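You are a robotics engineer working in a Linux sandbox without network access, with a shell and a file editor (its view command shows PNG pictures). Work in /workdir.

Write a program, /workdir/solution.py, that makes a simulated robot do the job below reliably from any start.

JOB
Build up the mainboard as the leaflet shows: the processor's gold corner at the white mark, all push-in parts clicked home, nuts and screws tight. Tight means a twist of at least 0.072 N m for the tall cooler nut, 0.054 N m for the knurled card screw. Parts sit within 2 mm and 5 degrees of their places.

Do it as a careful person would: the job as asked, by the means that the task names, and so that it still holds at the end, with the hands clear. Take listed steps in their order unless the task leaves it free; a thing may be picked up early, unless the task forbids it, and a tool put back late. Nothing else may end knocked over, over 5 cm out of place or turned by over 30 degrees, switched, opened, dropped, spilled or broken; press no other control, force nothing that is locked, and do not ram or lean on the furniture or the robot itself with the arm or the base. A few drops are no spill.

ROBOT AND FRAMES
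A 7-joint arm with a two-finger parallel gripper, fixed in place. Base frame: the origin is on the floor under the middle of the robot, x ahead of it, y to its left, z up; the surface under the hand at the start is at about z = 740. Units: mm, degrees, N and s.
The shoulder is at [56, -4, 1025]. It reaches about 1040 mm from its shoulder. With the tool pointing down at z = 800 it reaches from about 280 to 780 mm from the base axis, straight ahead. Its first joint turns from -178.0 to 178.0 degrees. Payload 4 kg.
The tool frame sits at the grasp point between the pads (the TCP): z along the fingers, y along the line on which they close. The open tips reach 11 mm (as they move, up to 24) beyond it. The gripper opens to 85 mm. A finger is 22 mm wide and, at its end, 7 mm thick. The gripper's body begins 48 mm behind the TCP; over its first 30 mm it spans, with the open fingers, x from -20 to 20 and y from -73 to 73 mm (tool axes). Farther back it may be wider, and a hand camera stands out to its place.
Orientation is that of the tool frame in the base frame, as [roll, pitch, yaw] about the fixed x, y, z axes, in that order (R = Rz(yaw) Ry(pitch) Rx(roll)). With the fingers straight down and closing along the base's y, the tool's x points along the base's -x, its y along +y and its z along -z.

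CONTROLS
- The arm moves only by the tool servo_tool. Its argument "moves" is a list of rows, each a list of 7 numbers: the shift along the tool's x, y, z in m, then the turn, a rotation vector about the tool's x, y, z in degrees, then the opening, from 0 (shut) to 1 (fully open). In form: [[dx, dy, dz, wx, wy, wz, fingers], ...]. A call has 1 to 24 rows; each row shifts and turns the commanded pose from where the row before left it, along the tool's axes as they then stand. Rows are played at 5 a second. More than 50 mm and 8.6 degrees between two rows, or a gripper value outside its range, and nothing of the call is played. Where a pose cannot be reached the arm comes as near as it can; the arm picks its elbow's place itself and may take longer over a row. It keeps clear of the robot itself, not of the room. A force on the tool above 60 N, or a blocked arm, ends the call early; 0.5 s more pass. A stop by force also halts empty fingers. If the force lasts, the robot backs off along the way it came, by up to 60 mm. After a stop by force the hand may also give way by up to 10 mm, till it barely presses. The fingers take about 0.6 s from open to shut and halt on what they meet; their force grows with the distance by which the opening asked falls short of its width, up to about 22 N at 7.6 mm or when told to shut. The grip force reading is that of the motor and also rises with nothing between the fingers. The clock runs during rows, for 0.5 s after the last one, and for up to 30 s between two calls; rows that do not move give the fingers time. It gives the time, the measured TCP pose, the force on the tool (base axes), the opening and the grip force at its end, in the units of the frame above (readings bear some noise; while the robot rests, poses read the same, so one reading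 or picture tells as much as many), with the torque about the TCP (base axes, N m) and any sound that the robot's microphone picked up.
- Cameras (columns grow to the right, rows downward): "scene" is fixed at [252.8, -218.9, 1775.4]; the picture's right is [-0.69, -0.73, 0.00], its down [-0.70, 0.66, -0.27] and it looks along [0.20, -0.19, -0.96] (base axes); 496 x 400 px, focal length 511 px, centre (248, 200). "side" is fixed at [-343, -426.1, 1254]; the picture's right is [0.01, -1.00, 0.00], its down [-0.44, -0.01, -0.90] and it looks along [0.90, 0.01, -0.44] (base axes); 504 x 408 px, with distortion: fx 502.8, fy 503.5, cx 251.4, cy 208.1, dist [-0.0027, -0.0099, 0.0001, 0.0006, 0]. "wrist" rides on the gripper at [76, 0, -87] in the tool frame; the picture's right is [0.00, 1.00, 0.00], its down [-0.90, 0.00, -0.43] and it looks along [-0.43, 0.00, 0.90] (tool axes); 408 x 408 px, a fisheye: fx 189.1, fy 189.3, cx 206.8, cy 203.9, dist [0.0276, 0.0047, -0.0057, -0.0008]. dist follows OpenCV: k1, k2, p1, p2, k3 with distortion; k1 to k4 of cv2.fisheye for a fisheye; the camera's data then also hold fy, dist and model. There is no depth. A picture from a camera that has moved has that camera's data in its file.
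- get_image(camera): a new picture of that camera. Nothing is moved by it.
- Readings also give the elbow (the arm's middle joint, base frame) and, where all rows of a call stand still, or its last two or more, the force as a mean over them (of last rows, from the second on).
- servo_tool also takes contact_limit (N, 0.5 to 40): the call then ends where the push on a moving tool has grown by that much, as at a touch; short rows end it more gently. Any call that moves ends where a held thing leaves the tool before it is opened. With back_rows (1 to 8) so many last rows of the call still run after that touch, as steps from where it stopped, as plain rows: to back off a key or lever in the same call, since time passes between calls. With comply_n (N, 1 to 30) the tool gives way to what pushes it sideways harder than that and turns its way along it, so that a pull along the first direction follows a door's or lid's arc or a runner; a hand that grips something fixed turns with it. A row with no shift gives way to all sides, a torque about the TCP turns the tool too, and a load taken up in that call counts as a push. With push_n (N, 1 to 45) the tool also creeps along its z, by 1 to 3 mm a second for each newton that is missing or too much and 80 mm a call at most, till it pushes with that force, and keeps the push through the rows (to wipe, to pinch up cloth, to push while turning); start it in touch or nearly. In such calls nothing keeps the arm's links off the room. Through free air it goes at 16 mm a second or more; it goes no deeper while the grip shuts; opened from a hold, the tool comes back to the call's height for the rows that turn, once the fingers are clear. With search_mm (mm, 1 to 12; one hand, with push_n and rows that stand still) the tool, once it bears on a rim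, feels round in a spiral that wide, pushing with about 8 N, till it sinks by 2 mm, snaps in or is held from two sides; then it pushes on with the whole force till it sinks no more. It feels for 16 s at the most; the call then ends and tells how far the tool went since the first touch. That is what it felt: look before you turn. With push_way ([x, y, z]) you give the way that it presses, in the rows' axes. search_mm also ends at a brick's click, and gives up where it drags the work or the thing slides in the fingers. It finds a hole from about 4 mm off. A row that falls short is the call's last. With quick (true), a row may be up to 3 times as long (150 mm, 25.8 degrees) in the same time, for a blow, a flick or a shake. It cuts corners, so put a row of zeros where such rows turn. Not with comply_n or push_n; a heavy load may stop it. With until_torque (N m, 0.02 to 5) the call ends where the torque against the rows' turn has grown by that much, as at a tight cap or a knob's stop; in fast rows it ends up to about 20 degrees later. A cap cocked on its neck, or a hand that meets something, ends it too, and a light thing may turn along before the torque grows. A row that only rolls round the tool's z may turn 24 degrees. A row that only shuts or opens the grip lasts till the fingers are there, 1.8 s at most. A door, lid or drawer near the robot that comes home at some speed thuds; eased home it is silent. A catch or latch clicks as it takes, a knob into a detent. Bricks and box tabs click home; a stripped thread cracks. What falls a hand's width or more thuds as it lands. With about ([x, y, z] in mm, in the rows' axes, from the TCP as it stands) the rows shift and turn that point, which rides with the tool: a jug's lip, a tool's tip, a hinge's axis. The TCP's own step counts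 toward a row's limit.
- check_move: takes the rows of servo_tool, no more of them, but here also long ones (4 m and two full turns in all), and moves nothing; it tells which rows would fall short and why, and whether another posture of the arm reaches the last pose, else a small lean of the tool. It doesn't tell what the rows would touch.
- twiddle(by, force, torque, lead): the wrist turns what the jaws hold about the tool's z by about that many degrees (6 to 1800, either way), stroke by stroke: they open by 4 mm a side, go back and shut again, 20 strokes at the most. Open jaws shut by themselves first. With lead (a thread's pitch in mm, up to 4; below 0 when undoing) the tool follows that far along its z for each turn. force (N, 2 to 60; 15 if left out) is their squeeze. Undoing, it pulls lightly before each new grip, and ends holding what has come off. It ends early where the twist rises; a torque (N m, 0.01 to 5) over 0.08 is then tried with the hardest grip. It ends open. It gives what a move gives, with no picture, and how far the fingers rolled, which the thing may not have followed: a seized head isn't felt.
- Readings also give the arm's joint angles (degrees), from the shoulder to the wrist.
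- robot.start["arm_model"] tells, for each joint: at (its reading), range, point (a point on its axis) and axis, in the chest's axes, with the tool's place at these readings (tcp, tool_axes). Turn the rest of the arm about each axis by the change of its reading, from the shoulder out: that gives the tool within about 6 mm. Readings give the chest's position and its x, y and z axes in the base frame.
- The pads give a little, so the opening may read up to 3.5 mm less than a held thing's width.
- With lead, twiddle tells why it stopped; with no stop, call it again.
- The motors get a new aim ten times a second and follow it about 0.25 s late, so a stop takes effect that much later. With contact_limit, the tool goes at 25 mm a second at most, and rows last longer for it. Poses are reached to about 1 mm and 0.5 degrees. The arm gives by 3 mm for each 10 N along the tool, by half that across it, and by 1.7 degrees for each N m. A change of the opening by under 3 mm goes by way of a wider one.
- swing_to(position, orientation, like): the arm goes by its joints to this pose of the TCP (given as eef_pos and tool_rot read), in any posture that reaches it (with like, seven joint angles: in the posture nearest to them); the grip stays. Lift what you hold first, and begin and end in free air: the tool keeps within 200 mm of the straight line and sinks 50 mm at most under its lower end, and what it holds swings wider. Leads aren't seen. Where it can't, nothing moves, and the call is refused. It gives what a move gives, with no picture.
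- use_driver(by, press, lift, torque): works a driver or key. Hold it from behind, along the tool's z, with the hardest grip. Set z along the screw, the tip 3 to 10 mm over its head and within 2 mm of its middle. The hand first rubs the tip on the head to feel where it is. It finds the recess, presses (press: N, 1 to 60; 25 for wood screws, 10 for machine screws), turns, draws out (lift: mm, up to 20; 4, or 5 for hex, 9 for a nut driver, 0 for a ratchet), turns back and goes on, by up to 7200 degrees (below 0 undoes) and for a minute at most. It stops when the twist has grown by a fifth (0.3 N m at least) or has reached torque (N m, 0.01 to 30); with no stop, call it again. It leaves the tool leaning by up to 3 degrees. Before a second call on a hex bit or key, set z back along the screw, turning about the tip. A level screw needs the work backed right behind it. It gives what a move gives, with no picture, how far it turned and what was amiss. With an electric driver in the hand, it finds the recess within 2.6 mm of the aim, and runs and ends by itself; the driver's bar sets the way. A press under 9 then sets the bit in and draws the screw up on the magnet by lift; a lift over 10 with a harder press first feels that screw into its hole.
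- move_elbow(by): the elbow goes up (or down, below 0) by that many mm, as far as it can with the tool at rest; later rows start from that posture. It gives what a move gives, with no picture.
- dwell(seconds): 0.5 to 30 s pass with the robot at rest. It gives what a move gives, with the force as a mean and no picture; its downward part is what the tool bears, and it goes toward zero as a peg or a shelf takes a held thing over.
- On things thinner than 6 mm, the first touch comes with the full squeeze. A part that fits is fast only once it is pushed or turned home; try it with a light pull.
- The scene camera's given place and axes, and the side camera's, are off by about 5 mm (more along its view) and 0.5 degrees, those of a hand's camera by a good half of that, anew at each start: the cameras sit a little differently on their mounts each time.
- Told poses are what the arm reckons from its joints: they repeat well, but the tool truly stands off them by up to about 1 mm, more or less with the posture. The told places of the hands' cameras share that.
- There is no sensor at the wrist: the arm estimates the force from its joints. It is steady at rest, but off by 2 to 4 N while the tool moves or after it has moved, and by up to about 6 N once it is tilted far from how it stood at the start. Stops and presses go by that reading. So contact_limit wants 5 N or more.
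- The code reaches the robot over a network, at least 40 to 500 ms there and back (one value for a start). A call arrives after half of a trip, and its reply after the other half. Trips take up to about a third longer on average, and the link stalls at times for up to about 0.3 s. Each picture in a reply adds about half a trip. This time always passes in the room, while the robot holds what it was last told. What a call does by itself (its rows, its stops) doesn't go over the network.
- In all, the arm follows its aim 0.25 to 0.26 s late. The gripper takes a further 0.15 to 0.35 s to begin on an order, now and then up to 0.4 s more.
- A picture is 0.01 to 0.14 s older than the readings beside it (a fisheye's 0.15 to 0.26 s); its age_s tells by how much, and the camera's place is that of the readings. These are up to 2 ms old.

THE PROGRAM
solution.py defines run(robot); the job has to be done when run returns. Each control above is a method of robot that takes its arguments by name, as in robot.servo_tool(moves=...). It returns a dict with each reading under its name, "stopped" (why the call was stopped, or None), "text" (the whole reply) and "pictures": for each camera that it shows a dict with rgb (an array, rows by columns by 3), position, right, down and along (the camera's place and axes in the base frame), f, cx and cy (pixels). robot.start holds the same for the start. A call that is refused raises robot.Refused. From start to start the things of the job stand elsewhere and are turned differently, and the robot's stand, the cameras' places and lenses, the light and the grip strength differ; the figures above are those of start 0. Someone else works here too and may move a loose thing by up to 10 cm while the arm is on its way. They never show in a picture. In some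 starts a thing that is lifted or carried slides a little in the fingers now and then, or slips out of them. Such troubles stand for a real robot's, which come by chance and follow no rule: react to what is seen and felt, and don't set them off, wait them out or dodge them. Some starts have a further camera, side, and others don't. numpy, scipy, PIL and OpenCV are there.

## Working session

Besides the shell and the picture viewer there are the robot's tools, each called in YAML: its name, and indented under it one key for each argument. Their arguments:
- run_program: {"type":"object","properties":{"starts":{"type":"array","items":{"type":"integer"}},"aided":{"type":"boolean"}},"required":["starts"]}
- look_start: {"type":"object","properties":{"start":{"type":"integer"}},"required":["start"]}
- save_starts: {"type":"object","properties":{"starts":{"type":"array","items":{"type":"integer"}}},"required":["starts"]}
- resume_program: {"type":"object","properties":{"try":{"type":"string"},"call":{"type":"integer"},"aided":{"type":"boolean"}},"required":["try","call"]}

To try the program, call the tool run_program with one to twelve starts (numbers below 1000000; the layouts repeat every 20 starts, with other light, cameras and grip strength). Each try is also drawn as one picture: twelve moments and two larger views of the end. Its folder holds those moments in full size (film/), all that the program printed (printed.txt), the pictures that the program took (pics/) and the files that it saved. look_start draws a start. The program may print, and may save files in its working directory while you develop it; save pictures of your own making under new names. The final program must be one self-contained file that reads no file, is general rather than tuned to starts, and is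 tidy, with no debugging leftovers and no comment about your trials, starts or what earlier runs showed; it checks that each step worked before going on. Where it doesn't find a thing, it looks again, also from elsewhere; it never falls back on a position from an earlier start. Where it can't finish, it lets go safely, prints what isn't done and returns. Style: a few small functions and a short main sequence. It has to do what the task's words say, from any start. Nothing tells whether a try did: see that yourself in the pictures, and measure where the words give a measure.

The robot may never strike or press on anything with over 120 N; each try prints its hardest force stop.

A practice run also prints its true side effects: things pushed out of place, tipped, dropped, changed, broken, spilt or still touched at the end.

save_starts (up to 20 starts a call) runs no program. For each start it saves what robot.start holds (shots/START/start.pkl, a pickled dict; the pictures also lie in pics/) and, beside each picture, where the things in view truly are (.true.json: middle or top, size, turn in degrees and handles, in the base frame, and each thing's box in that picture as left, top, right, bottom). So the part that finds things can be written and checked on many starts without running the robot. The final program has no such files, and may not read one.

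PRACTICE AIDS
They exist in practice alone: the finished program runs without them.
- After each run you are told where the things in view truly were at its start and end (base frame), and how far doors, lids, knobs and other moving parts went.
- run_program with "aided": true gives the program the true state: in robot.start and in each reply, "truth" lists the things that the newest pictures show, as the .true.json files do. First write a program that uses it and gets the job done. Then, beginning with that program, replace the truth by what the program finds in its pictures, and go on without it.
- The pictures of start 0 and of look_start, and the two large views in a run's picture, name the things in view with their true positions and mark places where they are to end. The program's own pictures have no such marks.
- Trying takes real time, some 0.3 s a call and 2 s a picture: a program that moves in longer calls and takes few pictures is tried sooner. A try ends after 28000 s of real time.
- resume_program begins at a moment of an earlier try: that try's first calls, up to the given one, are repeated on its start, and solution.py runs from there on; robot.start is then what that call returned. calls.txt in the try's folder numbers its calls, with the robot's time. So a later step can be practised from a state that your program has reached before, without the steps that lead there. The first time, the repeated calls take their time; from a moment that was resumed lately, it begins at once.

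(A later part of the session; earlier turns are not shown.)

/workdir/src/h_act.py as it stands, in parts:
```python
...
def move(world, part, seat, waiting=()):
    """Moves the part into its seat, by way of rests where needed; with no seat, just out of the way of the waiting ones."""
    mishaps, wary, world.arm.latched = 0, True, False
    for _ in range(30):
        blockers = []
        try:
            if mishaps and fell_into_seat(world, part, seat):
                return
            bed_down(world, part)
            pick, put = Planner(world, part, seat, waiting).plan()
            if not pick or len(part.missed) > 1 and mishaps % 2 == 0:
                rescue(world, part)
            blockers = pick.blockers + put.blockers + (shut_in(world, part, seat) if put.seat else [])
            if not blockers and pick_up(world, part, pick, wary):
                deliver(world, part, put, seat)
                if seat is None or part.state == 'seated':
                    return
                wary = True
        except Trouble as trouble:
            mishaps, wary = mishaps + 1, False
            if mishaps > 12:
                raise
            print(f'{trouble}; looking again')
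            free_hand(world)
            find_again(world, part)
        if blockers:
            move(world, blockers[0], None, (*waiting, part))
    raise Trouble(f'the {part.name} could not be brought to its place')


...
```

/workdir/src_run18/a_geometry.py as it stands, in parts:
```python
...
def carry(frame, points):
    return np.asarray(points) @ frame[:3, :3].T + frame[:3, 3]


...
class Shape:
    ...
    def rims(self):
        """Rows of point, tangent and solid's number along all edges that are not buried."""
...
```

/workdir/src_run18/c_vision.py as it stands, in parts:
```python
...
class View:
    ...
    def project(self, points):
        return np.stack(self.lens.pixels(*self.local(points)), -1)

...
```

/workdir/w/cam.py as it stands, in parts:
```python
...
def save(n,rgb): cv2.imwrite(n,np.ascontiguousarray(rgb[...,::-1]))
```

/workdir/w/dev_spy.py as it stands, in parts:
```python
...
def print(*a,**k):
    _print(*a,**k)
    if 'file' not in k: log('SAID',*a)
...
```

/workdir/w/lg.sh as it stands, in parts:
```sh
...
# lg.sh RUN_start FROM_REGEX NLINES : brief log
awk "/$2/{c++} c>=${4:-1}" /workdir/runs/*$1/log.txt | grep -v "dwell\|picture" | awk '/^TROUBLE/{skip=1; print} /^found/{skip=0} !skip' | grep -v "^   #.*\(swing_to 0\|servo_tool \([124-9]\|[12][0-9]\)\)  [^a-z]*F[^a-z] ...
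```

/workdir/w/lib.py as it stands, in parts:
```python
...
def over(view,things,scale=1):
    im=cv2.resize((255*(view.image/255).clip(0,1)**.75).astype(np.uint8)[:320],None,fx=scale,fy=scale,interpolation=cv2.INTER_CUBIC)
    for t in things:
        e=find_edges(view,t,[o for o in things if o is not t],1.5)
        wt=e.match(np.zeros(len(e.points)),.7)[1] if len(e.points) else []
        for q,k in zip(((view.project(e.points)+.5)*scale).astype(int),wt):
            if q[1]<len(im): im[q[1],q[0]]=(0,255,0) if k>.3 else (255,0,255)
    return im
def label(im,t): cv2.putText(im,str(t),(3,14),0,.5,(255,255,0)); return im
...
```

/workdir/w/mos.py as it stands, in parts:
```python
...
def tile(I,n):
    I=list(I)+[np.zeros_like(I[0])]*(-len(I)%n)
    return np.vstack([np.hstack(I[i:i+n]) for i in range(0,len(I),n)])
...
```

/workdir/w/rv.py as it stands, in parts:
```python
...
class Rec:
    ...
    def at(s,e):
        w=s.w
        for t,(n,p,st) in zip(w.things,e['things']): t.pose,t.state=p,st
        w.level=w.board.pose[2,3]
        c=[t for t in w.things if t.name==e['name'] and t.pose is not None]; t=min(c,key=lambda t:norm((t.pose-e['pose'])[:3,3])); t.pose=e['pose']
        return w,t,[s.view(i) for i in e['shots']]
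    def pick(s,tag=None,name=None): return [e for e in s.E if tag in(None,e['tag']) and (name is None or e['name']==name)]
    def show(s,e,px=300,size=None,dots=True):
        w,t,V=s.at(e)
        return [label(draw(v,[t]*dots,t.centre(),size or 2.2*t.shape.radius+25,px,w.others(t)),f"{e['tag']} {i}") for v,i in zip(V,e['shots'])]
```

View /workdir/w/t.png

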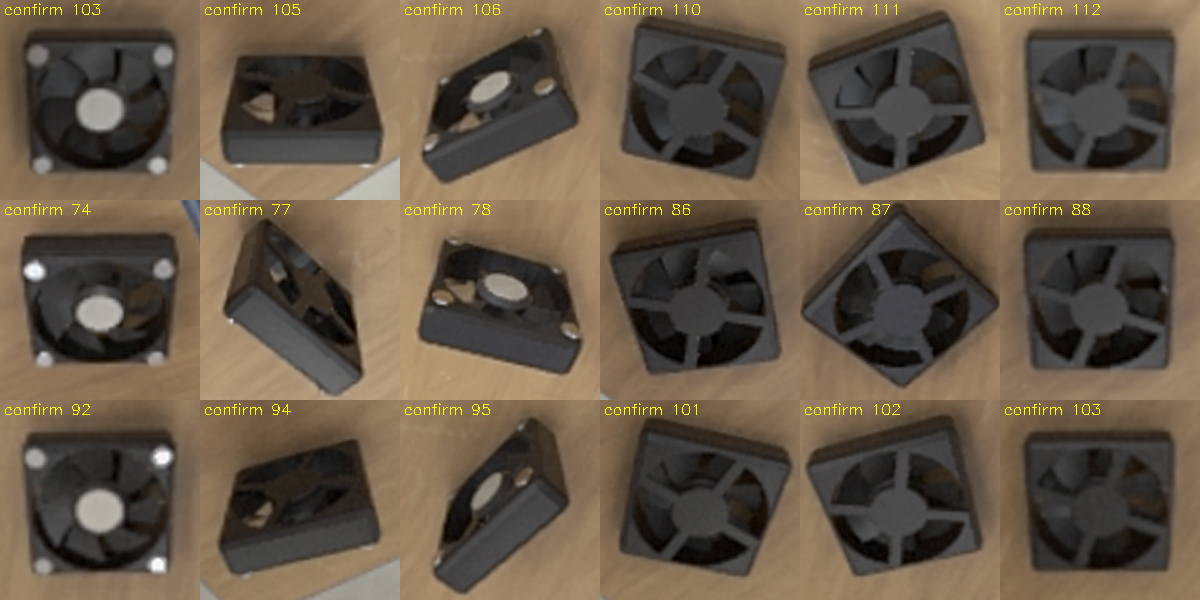

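```bash
cd /workdir; for n in 120 121 122 123 124 125 126 127 128 129 130 131; do echo "== $n $(grep '^stock' runs/018_start$n/log.txt | head -1 | sed "s/[(),']//g" | cut -c8-200)"; grep -v "^   #" runs/018_start$n/log.txt | grep -B2 -A2 "^SAID" | grep -v "^TROUBLE\|^--\|^cpu\|CAP\|SAID t[0-9]" | sed 's/; looking again//; s/TRUE \[\]//; s/  */ /g; s/ out 0 \[\] cpu.*//' | cut -c1-135 | head -$([ $n = 124 ] && echo 22 || echo 40); done
```

```text
== 120 cpu 116 [tray 194 rack 81 stan 122 beep 72 regu 108 chip 436 proc 130 nut 60 nut 42 fan 122 netw 92 grap 51 scre 230 scre 199]
confirm network card True q0.39 moved [-0.1 -0. -0.2] [-0. 0.1 -0.1]
CLOSE network card w16.1 overlap 10.0 at [ -36.6 -143.2 41.5] z [0.02, 0.08, -1.0] y [0.01, 1.0, 0.08]
SAID the network card is caught
found network card [ -17.1 -147.2 17.2] [0.01, 0.96, 0.28] mark 145 pics 2 cpu 2 
held fan slide 0.0 q0.04 [0. 0. 0.] [ 0. -0. -0.]
confirm fan False q0.07 moved [0. 0. 0.] [ 0. -0. -0.]
SAID the fan did not stay where it was put
found fan [ 464.2 -131.5 5.4] [0.01, -0.0, -1.0] mark 177 pics 18 cpu 12 
confirm screw True q0.61 moved [-0.2 -0. 0.1] [ 0. -0. 0.]
CLOSE screw w12.8 overlap 10.0 at [147.9 -52.7 36.6] z [-0.0, 0.0, -1.0] y [-0.09, -1.0, -0.0]
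== 121 cpu 123 [tray 358 rack 62 stan 131 beep 20 regu 174 chip 426 proc 6 nut 69 nut 53 fan 300 netw 128 grap 159 scre 471 scre 267]
PLAN beeper [141.6 2.6 7.5] up [-0.09, 0.97, -0.24] -> [ 292.4 -179.6 7.4] cost 3.7+1.2+6.3 w12.0 z [-0.49, -0.07, -0.87]
confirm beeper False q0.38 moved [0. 0. 0.] [ 0. 0. -0.]
SAID the beeper is not where it was
found beeper [141.8 2.2 7.7] [-0.0, 0.97, 0.25] mark 162 pics 2 cpu 1 
PLAN processor sink [-179. -155.1 13.9] up [-0.0, -0.0, -1.0] -> [-296. -121. 27.5] cost 4.0+0.3+2.8 w76.0 z [-0.17, -0.69, -0.71]
confirm processor sink False q0.24 moved [0. 0. 0.] [ 0. -0. 0.]
SAID the processor sink is not where it was
found processor sink [-178.5 -155.2 16.9] [-0.02, -0.01, 1.0] mark 278 pics 2 cpu 2 
confirm nut True q0.60 moved [-0.1 -0.1 0.4] [-0. -0. -0.]
CLOSE nut w15.7 overlap 8.5 at [ 228.7 -194.7 53.9] z [0.0, -0.0, -1.0] y [-0.74, -0.68, -0.0]
SAID the nut slipped out of the hand
found nut [189.9 -96.8 7.2] [0.0, 0.99, 0.1] mark 49 pics 18 cpu 18 
held nut slide 0.2 q0.25 [0.2 0. 0. ] [-0. -0.1 0. ]
confirm nut False q0.09 moved [0. 0. 0.] [ 0. 0. -0.]
SAID the nut did not stay where it was put
found nut [ 483.1 -144.5 7.2] [-0.0, 0.99, 0.11] mark 43 pics 18 cpu 19 
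confirm fan True q0.56 moved [ 0.3 -0.1 -0.4] [-0.1 -0.1 -0.3]
CLOSE fan w50.0 overlap 9.0 at [-334.7 -10.2 26.3] z [0.0, 0.0, -1.0] y [0.0, 1.0, 0.0]
SAID the hand missed the fan
found fan [-317.5 -67.6 7. ] [-0.0, -0.0, 1.0] mark 232 pics 18 cpu 10 
confirm screw True q0.76 moved [-0. 0.1 0.3] [-0.9 2.8 0.2]
CLOSE screw w12.8 overlap 5.0 at [ 324.8 -175.3 28. ] z [-0.01, -0.01, -1.0] y [-0.47, -0.88, 0.01]
SAID the hand missed the screw
found screw [ 328.9 -178. 6.4] [0.0, 1.0, -0.03] mark 415 pics 2 cpu 1 
confirm screw True q0.70 moved [ 0. -0. 0.] [-0.1 0.3 -0.2]
CLOSE screw w12.8 overlap 3.4 at [ 313.3 -169.4 28.3] z [0.44, -0.24, -0.87] y [0.48, 0.88, -0.0]
SAID the hand missed the screw
found screw [ 329.1 -178. 6.9] [0.0, 1.0, -0.03] mark 401 pics 2 cpu 1 
confirm screw True q0.78 moved [-0.1 0. 0.6] [-0.6 2. 0.1]
CLOSE screw w22.0 overlap 7.0 at [ 328.6 -178.9 25.3] z [-0.0, 0.0, -1.0] y [0.88, -0.48, -0.0]
SAID the screw lay awkwardly
found screw [-281.7 -162.2 6.4] [-0.0, 1.0, -0.0] mark 373 pics 2 cpu 1 
confirm screw True q0.78 moved [ 0. -0. 0.] [ 0.7 -0.9 0. ]
CLOSE screw w12.8 overlap 5.2 at [-288.9 -161.5 28.2] z [0.24, -0.03, -0.97] y [0.11, 0.99, -0.0]
SAID the screw slipped out of the hand
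found screw [-328.8 -155.3 10.8] [0.0, 0.01, -1.0] mark 270 pics 18 cpu 13 
entered True
DONE screw t2904
== 122 cpu 89 [tray 536 rack 61 stan 199 beep 134 regu 105 chip 307 proc 187 nut 111 nut 69 fan 221 netw 128 grap 200 scre 220 scre 232]
held screw slide 0.3 q0.26 [-0. 0.2 -0. ] [ 0.1 -0.4 -0.1]
confirm screw False q0.07 moved [0. 0. 0.] [-0. 0. -0.]
SAID the screw did not stay where it was put
found screw [214.3 42.1 6.2] [-0.0, 1.0, 0.06] mark 305 pics 2 cpu 1 
entered True
DONE screw t1846
== 123 cpu 87 [tray 539 rack 76 stan 269 beep 263 regu 23 chip 63 proc 253 nut 83 nut 68 fan 134 netw 127 grap 194 scre 511 scre 422]
held regulator sink slide 1.3 q0.21 [-0. 0. -0.6] [-0. -2.1 0.1]
confirm regulator sink False q0.07 moved [0. 0. 0.] [-0. -0. 0.]
SAID the regulator sink did not stay where it was put
found regulator sink [ 425.4 -155.9 10.1] [-0.01, 0.01, 1.0] mark 186 pics 18 cpu 11 
PLAN chipset sink [-358.4 -76.7 8.3] up [0.0, 0.0, -1.0] -> [-320.8 -7.2 17.5] cost 4.0+0.4+3.2 w35.0 z [0.27, -0.21, -0.94]
confirm chipset sink False q0.54 moved [0. 0. 0.] [-0. -0. 0.]
SAID the chipset sink is not where it was
found chipset sink [-357.1 -76.3 7.9] [-0.1, 0.0, 1.0] mark 483 pics 2 cpu 1 
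held fan slide 3.3 q0.32 [-2.4 -0.4 -1. ] [ 0.5 2.3 -0.7]
held fan slide 0.4 q0.32 [0.3 0.2 0.2] [ 0.3 0. -0.2]
== 124 cpu 87 [tray 543 rack 84 stan 284 beep 274 regu 36 chip 494 proc 259 nut 92 nut 66 fan 336 netw 132 grap 259 scre 428 scre 186]
confirm beeper True q0.60 moved [-0.1 0. -0.5] [ 0. 0. -0.]
CLOSE beeper w12.0 overlap 5.5 at [375.2 -4.6 33.8] z [0.2, -0.04, -0.98] y [-0.19, -0.98, 0.0]
SAID the beeper slipped out of the hand
found beeper [380.3 -1.4 7. ] [-0.02, 0.01, 1.0] mark 309 pics 18 cpu 11 
PLAN regulator sink [-144.4 -206.5 11.2] up [-0.0, 0.0, -1.0] -> [-330.2 -29.7 11.1] cost 3.0+1.2+0.3 w14.0 z [-0.0, -0.0, -1.0]
confirm regulator sink False q0.52 moved [0. 0. 0.] [-0. -0. -0.]
SAID the regulator sink is not where it was
found regulator sink [-144.2 -206.6 9.8] [-0.0, -0.01, 1.0] mark 403 pics 2 cpu 1 
confirm memory card True q0.38 moved [ 0. -0.2 0.1] [-0.2 -0.2 0.1]
CLOSE memory card w3.6 overlap 5.7 at [286.4 119.4 50.4] z [0.4, -0.01, -0.91] y [0.03, 1.0, 0.01]
SAID the memory card slipped out of the hand
found memory card [291.1 108.5 13.9] [-0.0, 0.91, -0.41] mark 353 pics 18 cpu 12 
RESCUE memory card [291.1 108.5 14.3] [-0.0, 0.91, -0.41]
DRAG memory card
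SAID there is no way to grasp the memory card
found memory card [291. 108.6 13.7] [0.0, 0.91, -0.41] mark 349 pics 2 cpu 2 
RESCUE memory card [291. 108.6 13.7] [0.0, 0.91, -0.41]
DRAG memory card
SAID there is no way to grasp the memory card
found memory card [291.1 108.4 13.9] [0.0, 0.91, -0.41] mark 347 pics 2 cpu 2 
RESCUE memory card [291.1 108.4 14.7] [0.0, 0.91, -0.41]
DRAG memory card
== 125 cpu 96 [tray 530 rack 81 stan 349 beep 293 regu 194 chip 58 proc 7 nut 148 nut 131 fan 143 netw 146 grap 223 scre 435 scre 276]
PLAN chipset sink [-330.1 198.6 8.2] up [-0.0, 0.0, -1.0] -> [-343.4 1.5 17.5] cost 4.0+1.8+0.3 w35.0 z [0.51, 0.49, -0.71]
confirm chipset sink False q0.58 moved [0. 0. 0.] [-0. -0. -0.]
SAID the chipset sink is not where it was
found chipset sink [-330. 198.4 6.7] [0.02, -0.01, 1.0] mark 521 pics 2 cpu 1 
PLAN processor sink [-244.9 -105.4 13.5] up [0.0, -0.0, -1.0] -> [-296.1 -66.9 27.5] cost 4.0+0.8+2.3 w76.0 z [0.02, -0.71, -0.71]
confirm processor sink False q0.14 moved [0. 0. 0.] [ 0. -0. 0.]
SAID the processor sink is not where it was
found processor sink [-244.9 -105.1 17.2] [-0.01, -0.01, 1.0] mark 256 pics 2 cpu 2 
entered False
held fan slide 2.4 q0.34 [-1.4 -0.3 -1. ] [-0.1 2.2 -0.1]
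== 126 cpu 124 [tray 408 rack 49 stan 237 beep 29 regu 60 chip 221 proc 87 nut 63 nut 33 fan 163 netw 67 grap 72 scre 92 scre 196]
held graphics card slide 0.0 q0.04 [0. 0. 0.] [ 0. 0. -0.]
confirm graphics card False q0.04 moved [0. 0. 0.] [-0. 0. -0.]
SAID the graphics card did not stay where it was put
found graphics card [ 249.7 -220.4 5.1] [-0.01, -1.0, -0.01] mark 126 pics 2 cpu 2 
held graphics card slide 0.0 q0.03 [0. 0. 0.] [-0. -0. -0.]
confirm graphics card False q0.04 moved [0. 0. 0.] [ 0. 0. -0.]
SAID the graphics card did not stay where it was put
found graphics card [ 257.8 -222.9 5.3] [0.0, -1.0, -0.02] mark 112 pics 2 cpu 1 
entered True
DONE screw t2248
== 127 cpu 110 [tray 407 rack 71 stan 231 beep 157 regu 31 chip 345 proc 133 nut 76 nut 39 fan 219 netw 112 grap 103 scre 171 scre 162]
PLAN regulator sink [-364.1 2.4 11.1] up [0.0, -0.01, -1.0] -> [-330.3 -26.1 7. ] cost 4.0+0.3+2.6 w70.0 z [0.62, 0.34, -0.7]
confirm regulator sink False q0.45 moved [0. 0. 0.] [-0. 0. -0.]
SAID the regulator sink is not where it was
found regulator sink [-364.1 2.5 10.9] [-0.0, 0.01, 1.0] mark 194 pics 2 cpu 1 
entered True
DONE screw t1846
== 128 cpu 84 [tray 529 rack 72 stan 109 beep 160 regu 201 chip 55 proc 230 nut 99 nut 82 fan 232 netw 86 grap 168 scre 385 scre 267]
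PLAN chipset sink [-301.8 -191.9 8.2] up [0.0, 0.0, -1.0] -> [-343.7 -168.4 17.4] cost 4.0+2.4+2.7 w35.0 z [0.42, -0.57, -0.71]
confirm chipset sink False q0.56 moved [0. 0. 0.] [-0. 0. -0.]
SAID the chipset sink is not where it was
found chipset sink [-301.7 -191.8 8.4] [-0.03, -0.01, 1.0] mark 467 pics 2 cpu 1 
PLAN screw [166.3 -19. 11. ] up [-0.0, -0.0, 1.0] -> seat cost 0.7+0.8+0.3 w12.8 z [-0.0, 0.0, -1.0]
confirm screw False q0.04 moved [0. 0. 0.] [0. 0. 0.]
SAID the screw is not where it was
found screw [149.8 -32.8 5.7] [0.0, 1.0, 0.02] mark 152 pics 18 cpu 11 
entered True
DONE screw t2047
== 129 cpu 125 [tray 503 rack 65 stan 200 beep 14 regu 141 chip 410 proc 6 nut 94 nut 70 fan 228 netw 76 grap 225 scre 407 scre 346]
PLAN processor sink [-306.7 -98.5 13.1] up [-0.0, 0.0, -1.0] -> [ 430.1 -110.8 27.6] cost 4.0+0.4+1.1 w76.0 z [-0.12, -0.7, -0.71] out 
confirm processor sink False q0.23 moved [0. 0. 0.] [ 0. -0. 0.]
SAID the processor sink is not where it was
found processor sink [-305.6 -98.2 18. ] [0.0, 0.01, 1.0] mark 122 pics 2 cpu 2 
PLAN beeper [-325.7 -70.4 36.2] up [0.0, 1.0, 0.0] -> seat cost 0.6+0.4+1.1 w12.0 z [0.71, 0.67, -0.21]
confirm beeper False q0.09 moved [0. 0. 0.] [-0. 0. 0.]
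SAID the beeper is not where it was
stock; cpu 213 [('tray', 503), ('rack', 65), ('stan', 200), ('beep', 4), ('regu', 141), ('chip', 410), ('proc', 122), ('nut', 83), ('nu
confirm beeper False q0.05 moved [0. 0. 0.] [-0. -0. -0.]
CLOSE beeper w12.0 overlap 3.1 at [-156.7 105.1 30.1] z [0.26, -0.0, -0.97] y [0.01, 1.0, -0.0]
SAID the hand missed the beeper
stock; cpu 293 [('tray', 503), ('rack', 65), ('stan', 200), ('beep', 34), ('regu', 141), ('chip', 410), ('proc', 122), ('nut', 113), ('
PLAN screw [273.9 -63. 17.2] up [-0.01, 0.0, 1.0] -> seat cost 0.0+0.4+0.4 w12.8 z [-0.01, 0.0, -1.0] out 2 [] cpu 1
confirm screw False q0.02 moved [0. 0. 0.] [-0. 0. 0.]
SAID the screw is not where it was
found screw [284. -61. 26.9] [-0.06, -0.01, -1.0] mark 99 pics 2 cpu 1 
PLAN screw [ 408.1 -168.1 7.3] up [-0.0, 0.0, 1.0] -> seat cost 0.0+0.3+0.4 w12.8 z [-0.0, -0.0, -1.0]
confirm screw False q0.15 moved [0. 0. 0.] [ 0. -0. 0.]
SAID the screw is not where it was
found screw [ 406.7 -165.6 11.2] [-0.0, -0.03, -1.0] mark 163 pics 2 cpu 1 
entered True
DONE screw t2866
== 130 cpu 92 [tray 587 rack 86 stan 196 beep 88 regu 195 chip 553 proc 6 nut 145 nut 92 fan 165 netw 180 grap 156 scre 384 scre 252]
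PLAN processor sink [-232.1 -145.6 12.5] up [0.01, 0.01, -1.0] -> [-294.4 -121. 27.6] cost 4.0+0.4+2.8 w76.0 z [-0.06, -0.71, -0.7]
confirm processor sink False q0.32 moved [0. 0. 0.] [ 0. -0. 0.]
SAID the processor sink is not where it was
found processor sink [-231. -145.8 16.7] [-0.01, -0.01, 1.0] mark 267 pics 2 cpu 2 
held fan slide 0.3 q0.21 [-0.2 0.2 -0.1] [-0.1 0. 0.2]
confirm fan False q0.10 moved [0. 0. 0.] [-0. -0. 0.]
SAID the fan did not stay where it was put
found fan [-309.4 -117.5 5.4] [-0.01, 0.02, -1.0] mark 326 pics 18 cpu 13 
held graphics card slide 0.0 q0.06 [0. 0. 0.] [0. 0. 0.]
confirm graphics card False q0.06 moved [0. 0. 0.] [ 0. -0. 0.]
SAID the graphics card did not stay where it was put
found graphics card [-261.6 -214.3 6.2] [0.0, 1.0, -0.0] mark 191 pics 2 cpu 3 
confirm graphics card True q0.31 moved [-0. 0. 0.1] [ 0.3 0.1 -0. ]
CLOSE graphics card w1.6 overlap 11.8 at [-268.5 -258. 0.5] z [0.57, 0.82, -0.0] y [0.0, -0.01, -1.0]
== 131 cpu 110 [tray 394 rack 71 stan 185 beep 211 regu 44 chip 73 proc 195 nut 82 nut 38 fan 119 netw 148 grap 170 scre 305 scre 439]
confirm beeper True q0.62 moved [-0.3 0.2 -0.8] [ 0. -0.1 -0. ]
CLOSE beeper w12.0 overlap 7.0 at [ 214.8 -203. 32.1] z [0.0, 0.0, -1.0] y [-0.23, -0.97, -0.0]
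SAID the hand missed the beeper
found beeper [ 134.7 -198.6 7.3] [-0.02, -0.01, 1.0] mark 236 pics 18 cpu 10 
PLAN regulator sink [-217.7 -183.4 11.1] up [0.0, -0.0, -1.0] -> [-278.9 -156.9 11.1] cost 4.0+0.3+0.3 w70.0 z [-0.13, -0.32, -0.94]
confirm regulator sink False q0.38 moved [0. 0. 0.] [0. 0. 0.]
SAID the regulator sink is not where it was
found regulator sink [-217.6 -183.5 10.9] [0.01, -0.0, 1.0] mark 206 pics 2 cpu 1 
PLAN chipset sink [-355. -152.1 8.3] up [0.0, -0.0, -1.0] -> [-341.5 -168.3 17.6] cost 4.0+3.8+0.3 w35.0 z [0.71, 0.04, -0.71]
confirm chipset sink False q0.32 moved [0. 0. 0.] [-0. 0. 0.]
SAID the chipset sink is not where it was
found chipset sink [-355.5 -152.2 9.3] [0.01, 0.02, 1.0] mark 459 pics 2 cpu 1 
held fan slide 0.3 q0.23 [-0.1 0.1 -0. ] [ 0.2 -0.2 -0.3]
confirm fan False q0.10 moved [0. 0. 0.] [-0. -0. -0.]
SAID the fan did not stay where it was put
found fan [-240.3 -128.9 5.6] [0.01, 0.01, -1.0] mark 269 pics 18 cpu 14 
confirm fan True q0.42 moved [-0.3 -0.2 0.4] [-0.4 0.2 0.2]
CLOSE fan w50.0 overlap 6.5 at [-329.1 -139.5 30.3] z [-0.11, -0.8, -0.59] y [0.99, -0.14, 0.0]
```

```bash
cd /workdir/w; export OMP_NUM_THREADS=1 OPENBLAS_NUM_THREADS=1; cat > t2.py <<'EOF'
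from rv import *
ims=[]
R=Rec('018_start124'); E=R.pick('again','memory card'); ims+=R.show(E[1],300,190)[:2]
R=Rec('018_start126'); E=R.pick('held','graphics card'); ims+=[R.show(e,300,260)[0] for e in E[:2]]
R=Rec('018_start130'); E=R.pick('held','graphics card'); ims+=[R.show(e,300,260)[0] for e in E[:1]]
R=Rec('018_start121'); E=R.pick('confirm','screw'); ims+=[R.show(e,300,70)[0] for e in E[:1]]
E=R.pick('again','screw'); ims+=R.show(E[0],300,70)[:1]
R=Rec('018_start129'); E=R.pick('again','screw'); ims+=R.show(E[0],300,110)[:1]
save('t.png',tile(ims,4))
EOF
python3 t2.py; cd ..; grep -A9 "CLOSE screw" runs/018_start121/log.txt | grep -B9 -A0 "SAID the hand" | cut -c1-150 | head -24; grep -A14 "CLOSE memory card w3.6 overlap 5.7" runs/018_start124/log.txt | cut -c1-170|head -16;  grep -v "^   #" runs/018_start126/log.txt | grep -m14 "graphics" | cut -c1-190
```

```text
--
CLOSE screw w12.8 overlap 5.0 at [ 324.8 -175.3   28. ] z [-0.01, -0.01, -1.0] y [-0.47, -0.88, 0.01]
   #1015 t2347 servo_tool 1  [ 325.4 -174.1   63. ] F [-0.4 -0.7  0.5] Tz 0.05 w 24.7 j3 15 
   #1016 t2349 dwell 0  [ 325.  -174.8   63.1] F [-0.9 -3.1 -0.5] Tz 0.09 w 24.7 j3 15 
   #1017 t2351 servo_tool 1 {'contact_limit': 9} [ 325.2 -175.1   31.2] F [ 0.4 -0.1  7.6] Tz 0.13 w 24.5 j3 14 
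   #1018 t2352 dwell 0  [ 325.2 -175.1   31.2] F [ 0.8 -0.4  6.7] Tz 0.13 w 24.5 j3 14 
   #1019 t2353 servo_tool 1  [ 325.3 -175.    31.3] F [-2.3  0.  11.3] Tz 0.11 w 24.5 j3 14 
   #1020 t2354 servo_tool 3  [ 325.5 -174.7   31.2] F [ 0.   1.3 13. ] Tz 0.08 w 24.5 j3 14 
   #1021 t2356 servo_tool 1  [ 324.7 -174.4   60.1] F [-1.7 -2.9  1. ] Tz 0.03 w 24.7 j3 14 
SAID the hand missed the screw; looking again
   #1022 t2357 dwell 0  [ 324.6 -174.4   60. ] F [-1.3 -2.4  0.4] Tz 0.02 w 24.7 j3 14 
--
CLOSE screw w12.8 overlap 3.4 at [ 313.3 -169.4   28.3] z [0.44, -0.24, -0.87] y [0.48, 0.88, -0.0]
   #1034 t2380 servo_tool 1  [ 298.4 -160.4   59.3] F [-2.1  0.3  0.5] Tz -0.03 w 24.7 j3 -7 
   #1035 t2381 dwell 0  [ 298.4 -161.    59.3] F [-2.2 -1.8  0.1] Tz -0.19 w 24.7 j3 -7 
   #1036 t2382 servo_tool 1  [ 298.2 -161.9   58.2] F [-1.9 -1.8  0.3] Tz -0.1 w 24.7 j3 -7 
   #1037 t2384 servo_tool 1 {'contact_limit': 9} [ 308.2 -166.8   39.6] F [-2.  -0.6  0.8] Tz -0.13 w 24.5 j3 -7 stopped in row 1: contact
   #1038 t2385 servo_tool 3  [ 308.3 -166.7   39.6] F [-3.1 -1.2  1.3] Tz -0.19 w 24.5 j3 -7 
   #1039 t2386 servo_tool 1  [ 292.3 -158.1   69.9] F [-1.2 -0.7  0.5] Tz 0.0 w 24.7 j3 -8 
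SAID the hand missed the screw; looking again
CLOSE memory card w3.6 overlap 5.7 at [286.4 119.4  50.4] z [0.4, -0.01, -0.91] y [0.03, 1.0, 0.01]
   #482 t898 servo_tool 1  [272.9 120.   83.4] F [-0.2  0.5  0.3] Tz 0.3 w 15.9 j3 -20 
   #483 t899 dwell 0  [272.7 120.1  81.9] F [-0.3  0.5  0.7] Tz 0.24 w 15.9 j3 -20 
   #484 t900 servo_tool 1  [272.7 119.5  83.5] F [0.  0.8 0.6] Tz 0.09 w 15.9 j3 -20 
   #485 t902 servo_tool 1 {'contact_limit': 9} [286.7 118.3  50.5] F [0.2 0.6 1.6] Tz 0.23 w 15.9 j3 -19 
   #486 t903 dwell 0  [286.7 118.6  51.1] F [0.1 0.7 1.4] Tz 0.19 w 15.9 j3 -19 
   #487 t904 servo_tool 1  [286.5 119.5  49.8] F [-0.8  1.3  1.3] Tz 0.35 w 15.9 j3 -19 
   #488 t906 servo_tool 3  [286.5 119.5  49.9] F [-0.7  1.2  1.5] Tz 0.28 w 4.1 j3 -19 
   #489 t907 servo_tool 1 {'contact_limit': 15} [285.8 120.   74.7] F [0.2 1.2 0.6] Tz 0.11 w 0.0 j3 -19 
   #490 t908 servo_tool 16  [286.8 120.8  86.5] F [-0.4  0.6 -0.7] Tz 0.25 w 0.0 j3 -19 stopped in row 3: the held thing left the tool; the commanded pose is now the meas
SAID the memory card slipped out of the hand; looking again
   #491 t909 dwell 0  [286.7 120.8  89.1] F [0.5 0.5 0.4] Tz 0.11 w 0.0 j3 -19 
   #492 t911 servo_tool 3  [286.7 120.8  88.9] F [0.6 0.3 0.3] Tz 0.0 w 11.9 j3 -19 
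   #493 t912 servo_tool 1 {'contact_limit': 15} [286.5 120.2 114. ] F [-0.5  0.5  0.5] Tz 0.06 w 11.9 j3 -19 
   #494 t914 servo_tool 2  [286.3 121.2 176.9] F [0.2 0.4 0.9] Tz 0.15 w 11.9 j3 -18 
PLAN processor [337.4 -44.1  23.6] up [0.0, 0.01, 1.0] -> seat cost 0.0+0.8+14.3 w30.5 z [0.0, 0.01, -1.0] out 0 ['graphics card'] cpu 0
PLAN graphics card [40.6  5.4 31.4] up [0.04, -0.79, 0.61] -> [ 482.9 -212.2    7.6] cost 11.7+2.9+0.4 w49.8 z [0.04, 0.23, -0.97] out 0 [] cpu 3
confirm graphics card True q0.30 moved [ 0.5 -0.   0.5] [-0.2  0.1 -0. ]
CLOSE graphics card w49.8 overlap 3.0 at [71.4 -1.4 45.3] z [0.05, 0.23, -0.97] y [0.03, 0.97, 0.23]
held graphics card slide 1.4 q0.55 [0.1 0.5 0.5] [-0.9 -0.4  0.1]
confirm graphics card True q0.40 moved [-0.1 -0.2 -0.6] [ 0.  -0.3  0. ]
PLAN graphics card [ 483.3 -211.8    8.2] up [0.03, -1.0, -0.01] -> seat cost 0.0+1.2+0.3 w1.6 z [0.0, 1.0, 0.01] out 0 [] cpu 0
confirm graphics card True q0.38 moved [ 0.1  0.  -0.8] [0.6 0.3 0. ]
CLOSE graphics card w1.6 overlap 11.2 at [ 487.4 -251.8   13.4] z [-0.0, 1.0, -0.0] y [0.03, 0.0, 1.0]
held graphics card slide 0.0 q0.06 [0. 0. 0.] [ 0.  0. -0.]
INSTALL graphics card seat tool at [-48.   58.2  89.6] z [0.0, -0.0, -1.0]
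held graphics card slide 0.0 q0.04 [0. 0. 0.] [ 0.  0. -0.]
INSTALL graphics card seat tool at [-47.9  57.8  89.4] z [0.0, -0.0, -1.0]
held graphics card slide 0.0 q0.07 [0. 0. 0.] [ 0.  0. -0.]
```

View /workdir/w/t.png

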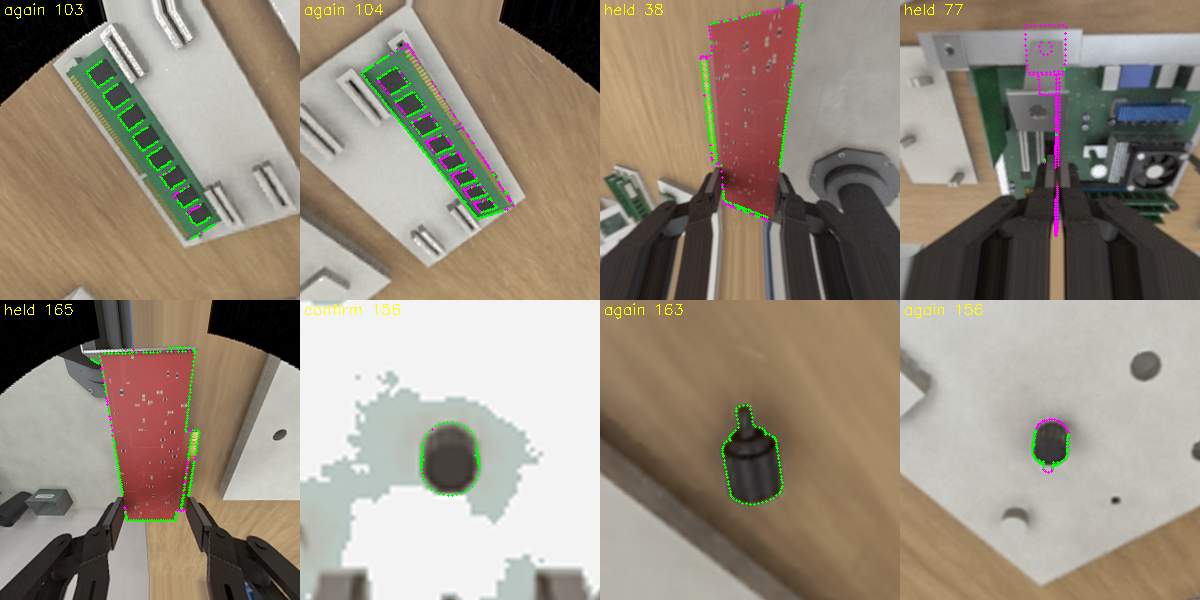

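```bash
cd /workdir/w; export OMP_NUM_THREADS=1 OPENBLAS_NUM_THREADS=1; cat > t2.py <<'EOF'
from rv import *
ims=[]
def full(R,e):
    w,t,V=R.at(e); return label(over(V[0],[t],1)[:314,54:354] if over(V[0],[t],1) is not None else None,e['tag']+str(e['shots'][0]))
def full(R,e):
    w,t,V=R.at(e); v=V[0]; im=v.image.copy(); r=carry(t.pose,t.shape.rims()[:,:3])
    for q in v.project(r).round().astype(int):
        if 0<=q[1]<314 and 0<=q[0]<408: im[q[1],q[0]]=(255,0,255)
    return label(np.ascontiguousarray(im[14:314,54:354]),e['tag']+str(e['shots'][0]))
R=Rec('018_start126'); E=[e for e in R.E if e['name']=='graphics card']; print([(e['tag'],e['shots'][:1]) for e in E])
H=[e for e in E if e['tag']=='held']
C=[e for e in E if e['tag']=='confirm']
ims+=[full(R,C[2]),full(R,H[1]),full(R,H[4]),full(R,H[-1])]
R=Rec('018_start130'); E=[e for e in R.E if e['name']=='graphics card']; print([(e['tag'],e['shots'][:1]) for e in E])
H=[e for e in E if e['tag']=='held']; C=[e for e in E if e['tag']=='confirm']
ims+=[full(R,C[2]),full(R,H[1]),full(R,H[-1]),full(R,C[-1])]
save('t.png',tile(ims,4))
EOF
python3 t2.py; cd ..; for n in 126 130; do echo == $n; awk '/^PLAN graphics.*seat/{f=1} f' runs/018_start$n/log.txt | grep -v "picture\|dwell\|swing_to" | sed 's/Tz [-0-9.]* //; s/j3 [-0-9]* //; s/servo_tool/s/; s/  */ /g' | cut -c1-150 | awk '/CLOSE|held|INSTALL|entered|PLAN|SAID|found|contact_limit|push_n/' | head -26; done
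```

```text
[('confirm', [37]), ('held', [38]), ('confirm', [39]), ('confirm', [76]), ('held', [77]), ('held', [78]), ('held', [79]), ('held', [80]), ('confirm', [81]), ('again', [83]), ('confirm', [85]), ('held', [86]), ('held', [87]), ('held', [88]), ('held', [89]), ('confirm', [90]), ('again', [92]), ('confirm', [94]), ('held', [95])]
[('confirm', [164]), ('held', [165]), ('held', [166]), ('confirm', [167]), ('confirm', [171]), ('held', [172]), ('held', [173]), ('held', [174]), ('held', [175]), ('held', [176]), ('confirm', [177]), ('again', [179]), ('confirm', [181])]
== 126
PLAN graphics card [ 483.3 -211.8 8.2] up [0.03, -1.0, -0.01] -> seat cost 0.0+1.2+0.3 w1.6 z [0.0, 1.0, 0.01] out 0 [] cpu 0
CLOSE graphics card w1.6 overlap 11.2 at [ 487.4 -251.8 13.4] z [-0.0, 1.0, -0.0] y [0.03, 0.0, 1.0]
 #526 t1401 s 1 {'contact_limit': 9} [ 487.4 -252. 12.5] F [ 0.7 0.7 -3.2] w 14.0 
 #530 t1407 s 1 {'contact_limit': 15} [ 487.3 -252.2 39. ] F [ 0.3 -0.5 -3.8] w 1.6 
held graphics card slide 0.0 q0.06 [0. 0. 0.] [ 0. 0. -0.]
 #538 t1423 s 1 {'contact_limit': 8} [-48. 57.3 116. ] F [-1.3 1.5 1.5] w 1.6 stopped in row 1: contact
INSTALL graphics card seat tool at [-48. 58.2 89.6] z [0.0, -0.0, -1.0]
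 #540 t1426 s 1 {'contact_limit': 6} [-47.9 57.5 116.1] F [ 0. 0.9 -1.9] w 1.6 stopped in row 1: contact
 #541 t1443 s 6 {'push_n': 24, 'search_mm': 4} [-49.7 61. 115.5] F [-0.4 2.4 6.8] w 1.6 the tool went since the first touch: [3.9, -1.1, -0.5]
 #544 t1447 s 1 {'contact_limit': 15} [-50.2 60. 131.9] F [ 1.5 0.4 -2. ] w 1.6 
entered False
held graphics card slide 0.0 q0.04 [0. 0. 0.] [ 0. 0. -0.]
 #548 t1453 s 1 {'contact_limit': 8} [-47.7 57. 114.4] F [-0.1 0.7 0.7] w 1.6 stopped in row 1: contact
INSTALL graphics card seat tool at [-47.9 57.8 89.4] z [0.0, -0.0, -1.0]
 #551 t1456 s 1 {'contact_limit': 6} [-47.7 57.5 114.5] F [ 0.9 -0.9 -0.1] w 1.6 stopped in row 1: contact
 #552 t1474 s 6 {'push_n': 24, 'search_mm': 4} [-53.1 53.8 112.2] F [-4.5 0.4 6.3] w 2.0 the tool went since the first touch: [1.2, 6.4, -2.1]
 #555 t1477 s 1 {'contact_limit': 15} [-56.4 53.8 129.2] F [ 0.6 0.2 -3.1] w 1.6 
entered False
held graphics card slide 0.0 q0.07 [0. 0. 0.] [ 0. 0. -0.]
 #559 t1483 s 1 {'contact_limit': 8} [-47.7 58.1 113.6] F [ 0.7 -0.6 -1.2] w 1.6 stopped in row 1: contact
INSTALL graphics card seat tool at [-47.7 58.1 89.4] z [0.0, -0.0, -1.0]
 #561 t1486 s 1 {'contact_limit': 6} [-47.8 58.1 113.6] F [ 0.5 -0.4 -0.6] w 1.6 stopped in row 1: contact
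 #562 t1503 s 6 {'push_n': 24, 'search_mm': 4} [-48.4 47.8 111.7] F [ 2. -1.2 7.6] w 1.6 the tool went since the first touch: [-6.9, 7.7, -1.8]
 #565 t1507 s 1 {'contact_limit': 15} [-47.1 46.1 128.3] F [ 0.8 -0.7 -1.9] w 1.6 
entered False
held graphics card slide 0.0 q0.04 [0. 0. 0.] [ 0. 0. -0.]
== 130
PLAN graphics card [ 293.1 -210.9 8.2] up [0.03, -1.0, -0.0] -> seat cost 0.0+0.7+0.3 w1.6 z [0.01, 1.0, 0.0] out 0 [] cpu 0
CLOSE graphics card w1.6 overlap 11.2 at [ 296.9 -251. 14.1] z [0.01, 1.0, 0.0] y [0.03, -0.0, 1.0]
 #1242 t3008 s 1 {'contact_limit': 9} [ 296.3 -251.1 14.2] F [-0.8 1.3 1.5] w 14.0 
 #1246 t3014 s 1 {'contact_limit': 15} [ 297.3 -251.1 39.8] F [ 0.4 1.9 -0.3] w 7.4 
held graphics card slide 0.6 q0.20 [ 0. -0.2 0. ] [ 0.1 -0.1 -0.4]
 #1254 t3029 s 1 {'contact_limit': 8} [-47.7 56.5 122.3] F [-1.9 1.8 1.6] w 1.6 stopped in row 1: contact
INSTALL graphics card seat tool at [-47.7 58.3 89. ] z [0.0, 0.0, -1.0]
 #1257 t3033 s 1 {'contact_limit': 6} [-47.5 57.1 122.4] F [-1.6 0.5 -0.2] w 1.6 stopped in row 1: contact
 #1258 t3050 s 6 {'push_n': 24, 'search_mm': 4} [-48.2 54. 121.8] F [-0.4 -0.9 7.3] w 1.6 the tool went since the first touch: [-1.8, 2.4, -0.5]
 #1261 t3054 s 1 {'contact_limit': 15} [-48. 51.6 138.4] F [-0.3 0.1 -1.8] w 1.6 
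entered False
held graphics card slide 0.0 q0.16 [0. 0. 0.] [-0. 0. 0.]
 #1265 t3060 s 1 {'contact_limit': 8} [-48. 58.4 121.4] F [-1.6 0.6 0.5] w 1.6 stopped in row 1: contact
INSTALL graphics card seat tool at [-47.8 58.1 88.8] z [0.0, 0.0, -1.0]
 #1267 t3062 s 1 {'contact_limit': 6} [-47.9 58.8 121.5] F [-1. 0.4 -0.4] w 1.6 stopped in row 1: contact
 #1268 t3080 s 6 {'push_n': 24, 'search_mm': 4} [-44.9 52.9 121.3] F [ 3.8 -1.6 6. ] w 2.0 the tool went since the first touch: [-6.5, 2.1, -0.3]
 #1271 t3084 s 1 {'contact_limit': 15} [-44.2 50.2 137.2] F [-1.1 0.2 -1.5] w 1.6 
entered False
held graphics card slide 2.8 q0.22 [-2.6 -0.2 -0.3] [ 0.2 0.3 -0.1]
held graphics card slide 0.0 q0.15 [0. 0. 0.] [0. 0. 0.]
 #1278 t3094 s 1 {'contact_limit': 8} [-48.2 60.5 120.8] F [-1.1 1.1 1.4] w 1.6 stopped in row 1: contact
INSTALL graphics card seat tool at [-47.6 61. 88.6] z [0.01, -0.0, -1.0]
 #1280 t3096 s 1 {'contact_limit': 6} [-47.9 60.8 120.8] F [-0.7 0.2 0.2] w 1.6 stopped in row 1: contact
 #1281 t3114 s 6 {'push_n': 24, 'search_mm': 4} [-47.1 61.3 120.1] F [-3.4 7.7 7.9] w 1.6 the tool went since the first touch: [0.0, -1.3, -0.7]
 #1284 t3118 s 1 {'contact_limit': 15} [-43.3 62.7 139.3] F [-0.3 -0.5 -2.6] w 1.6 
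entered False
```

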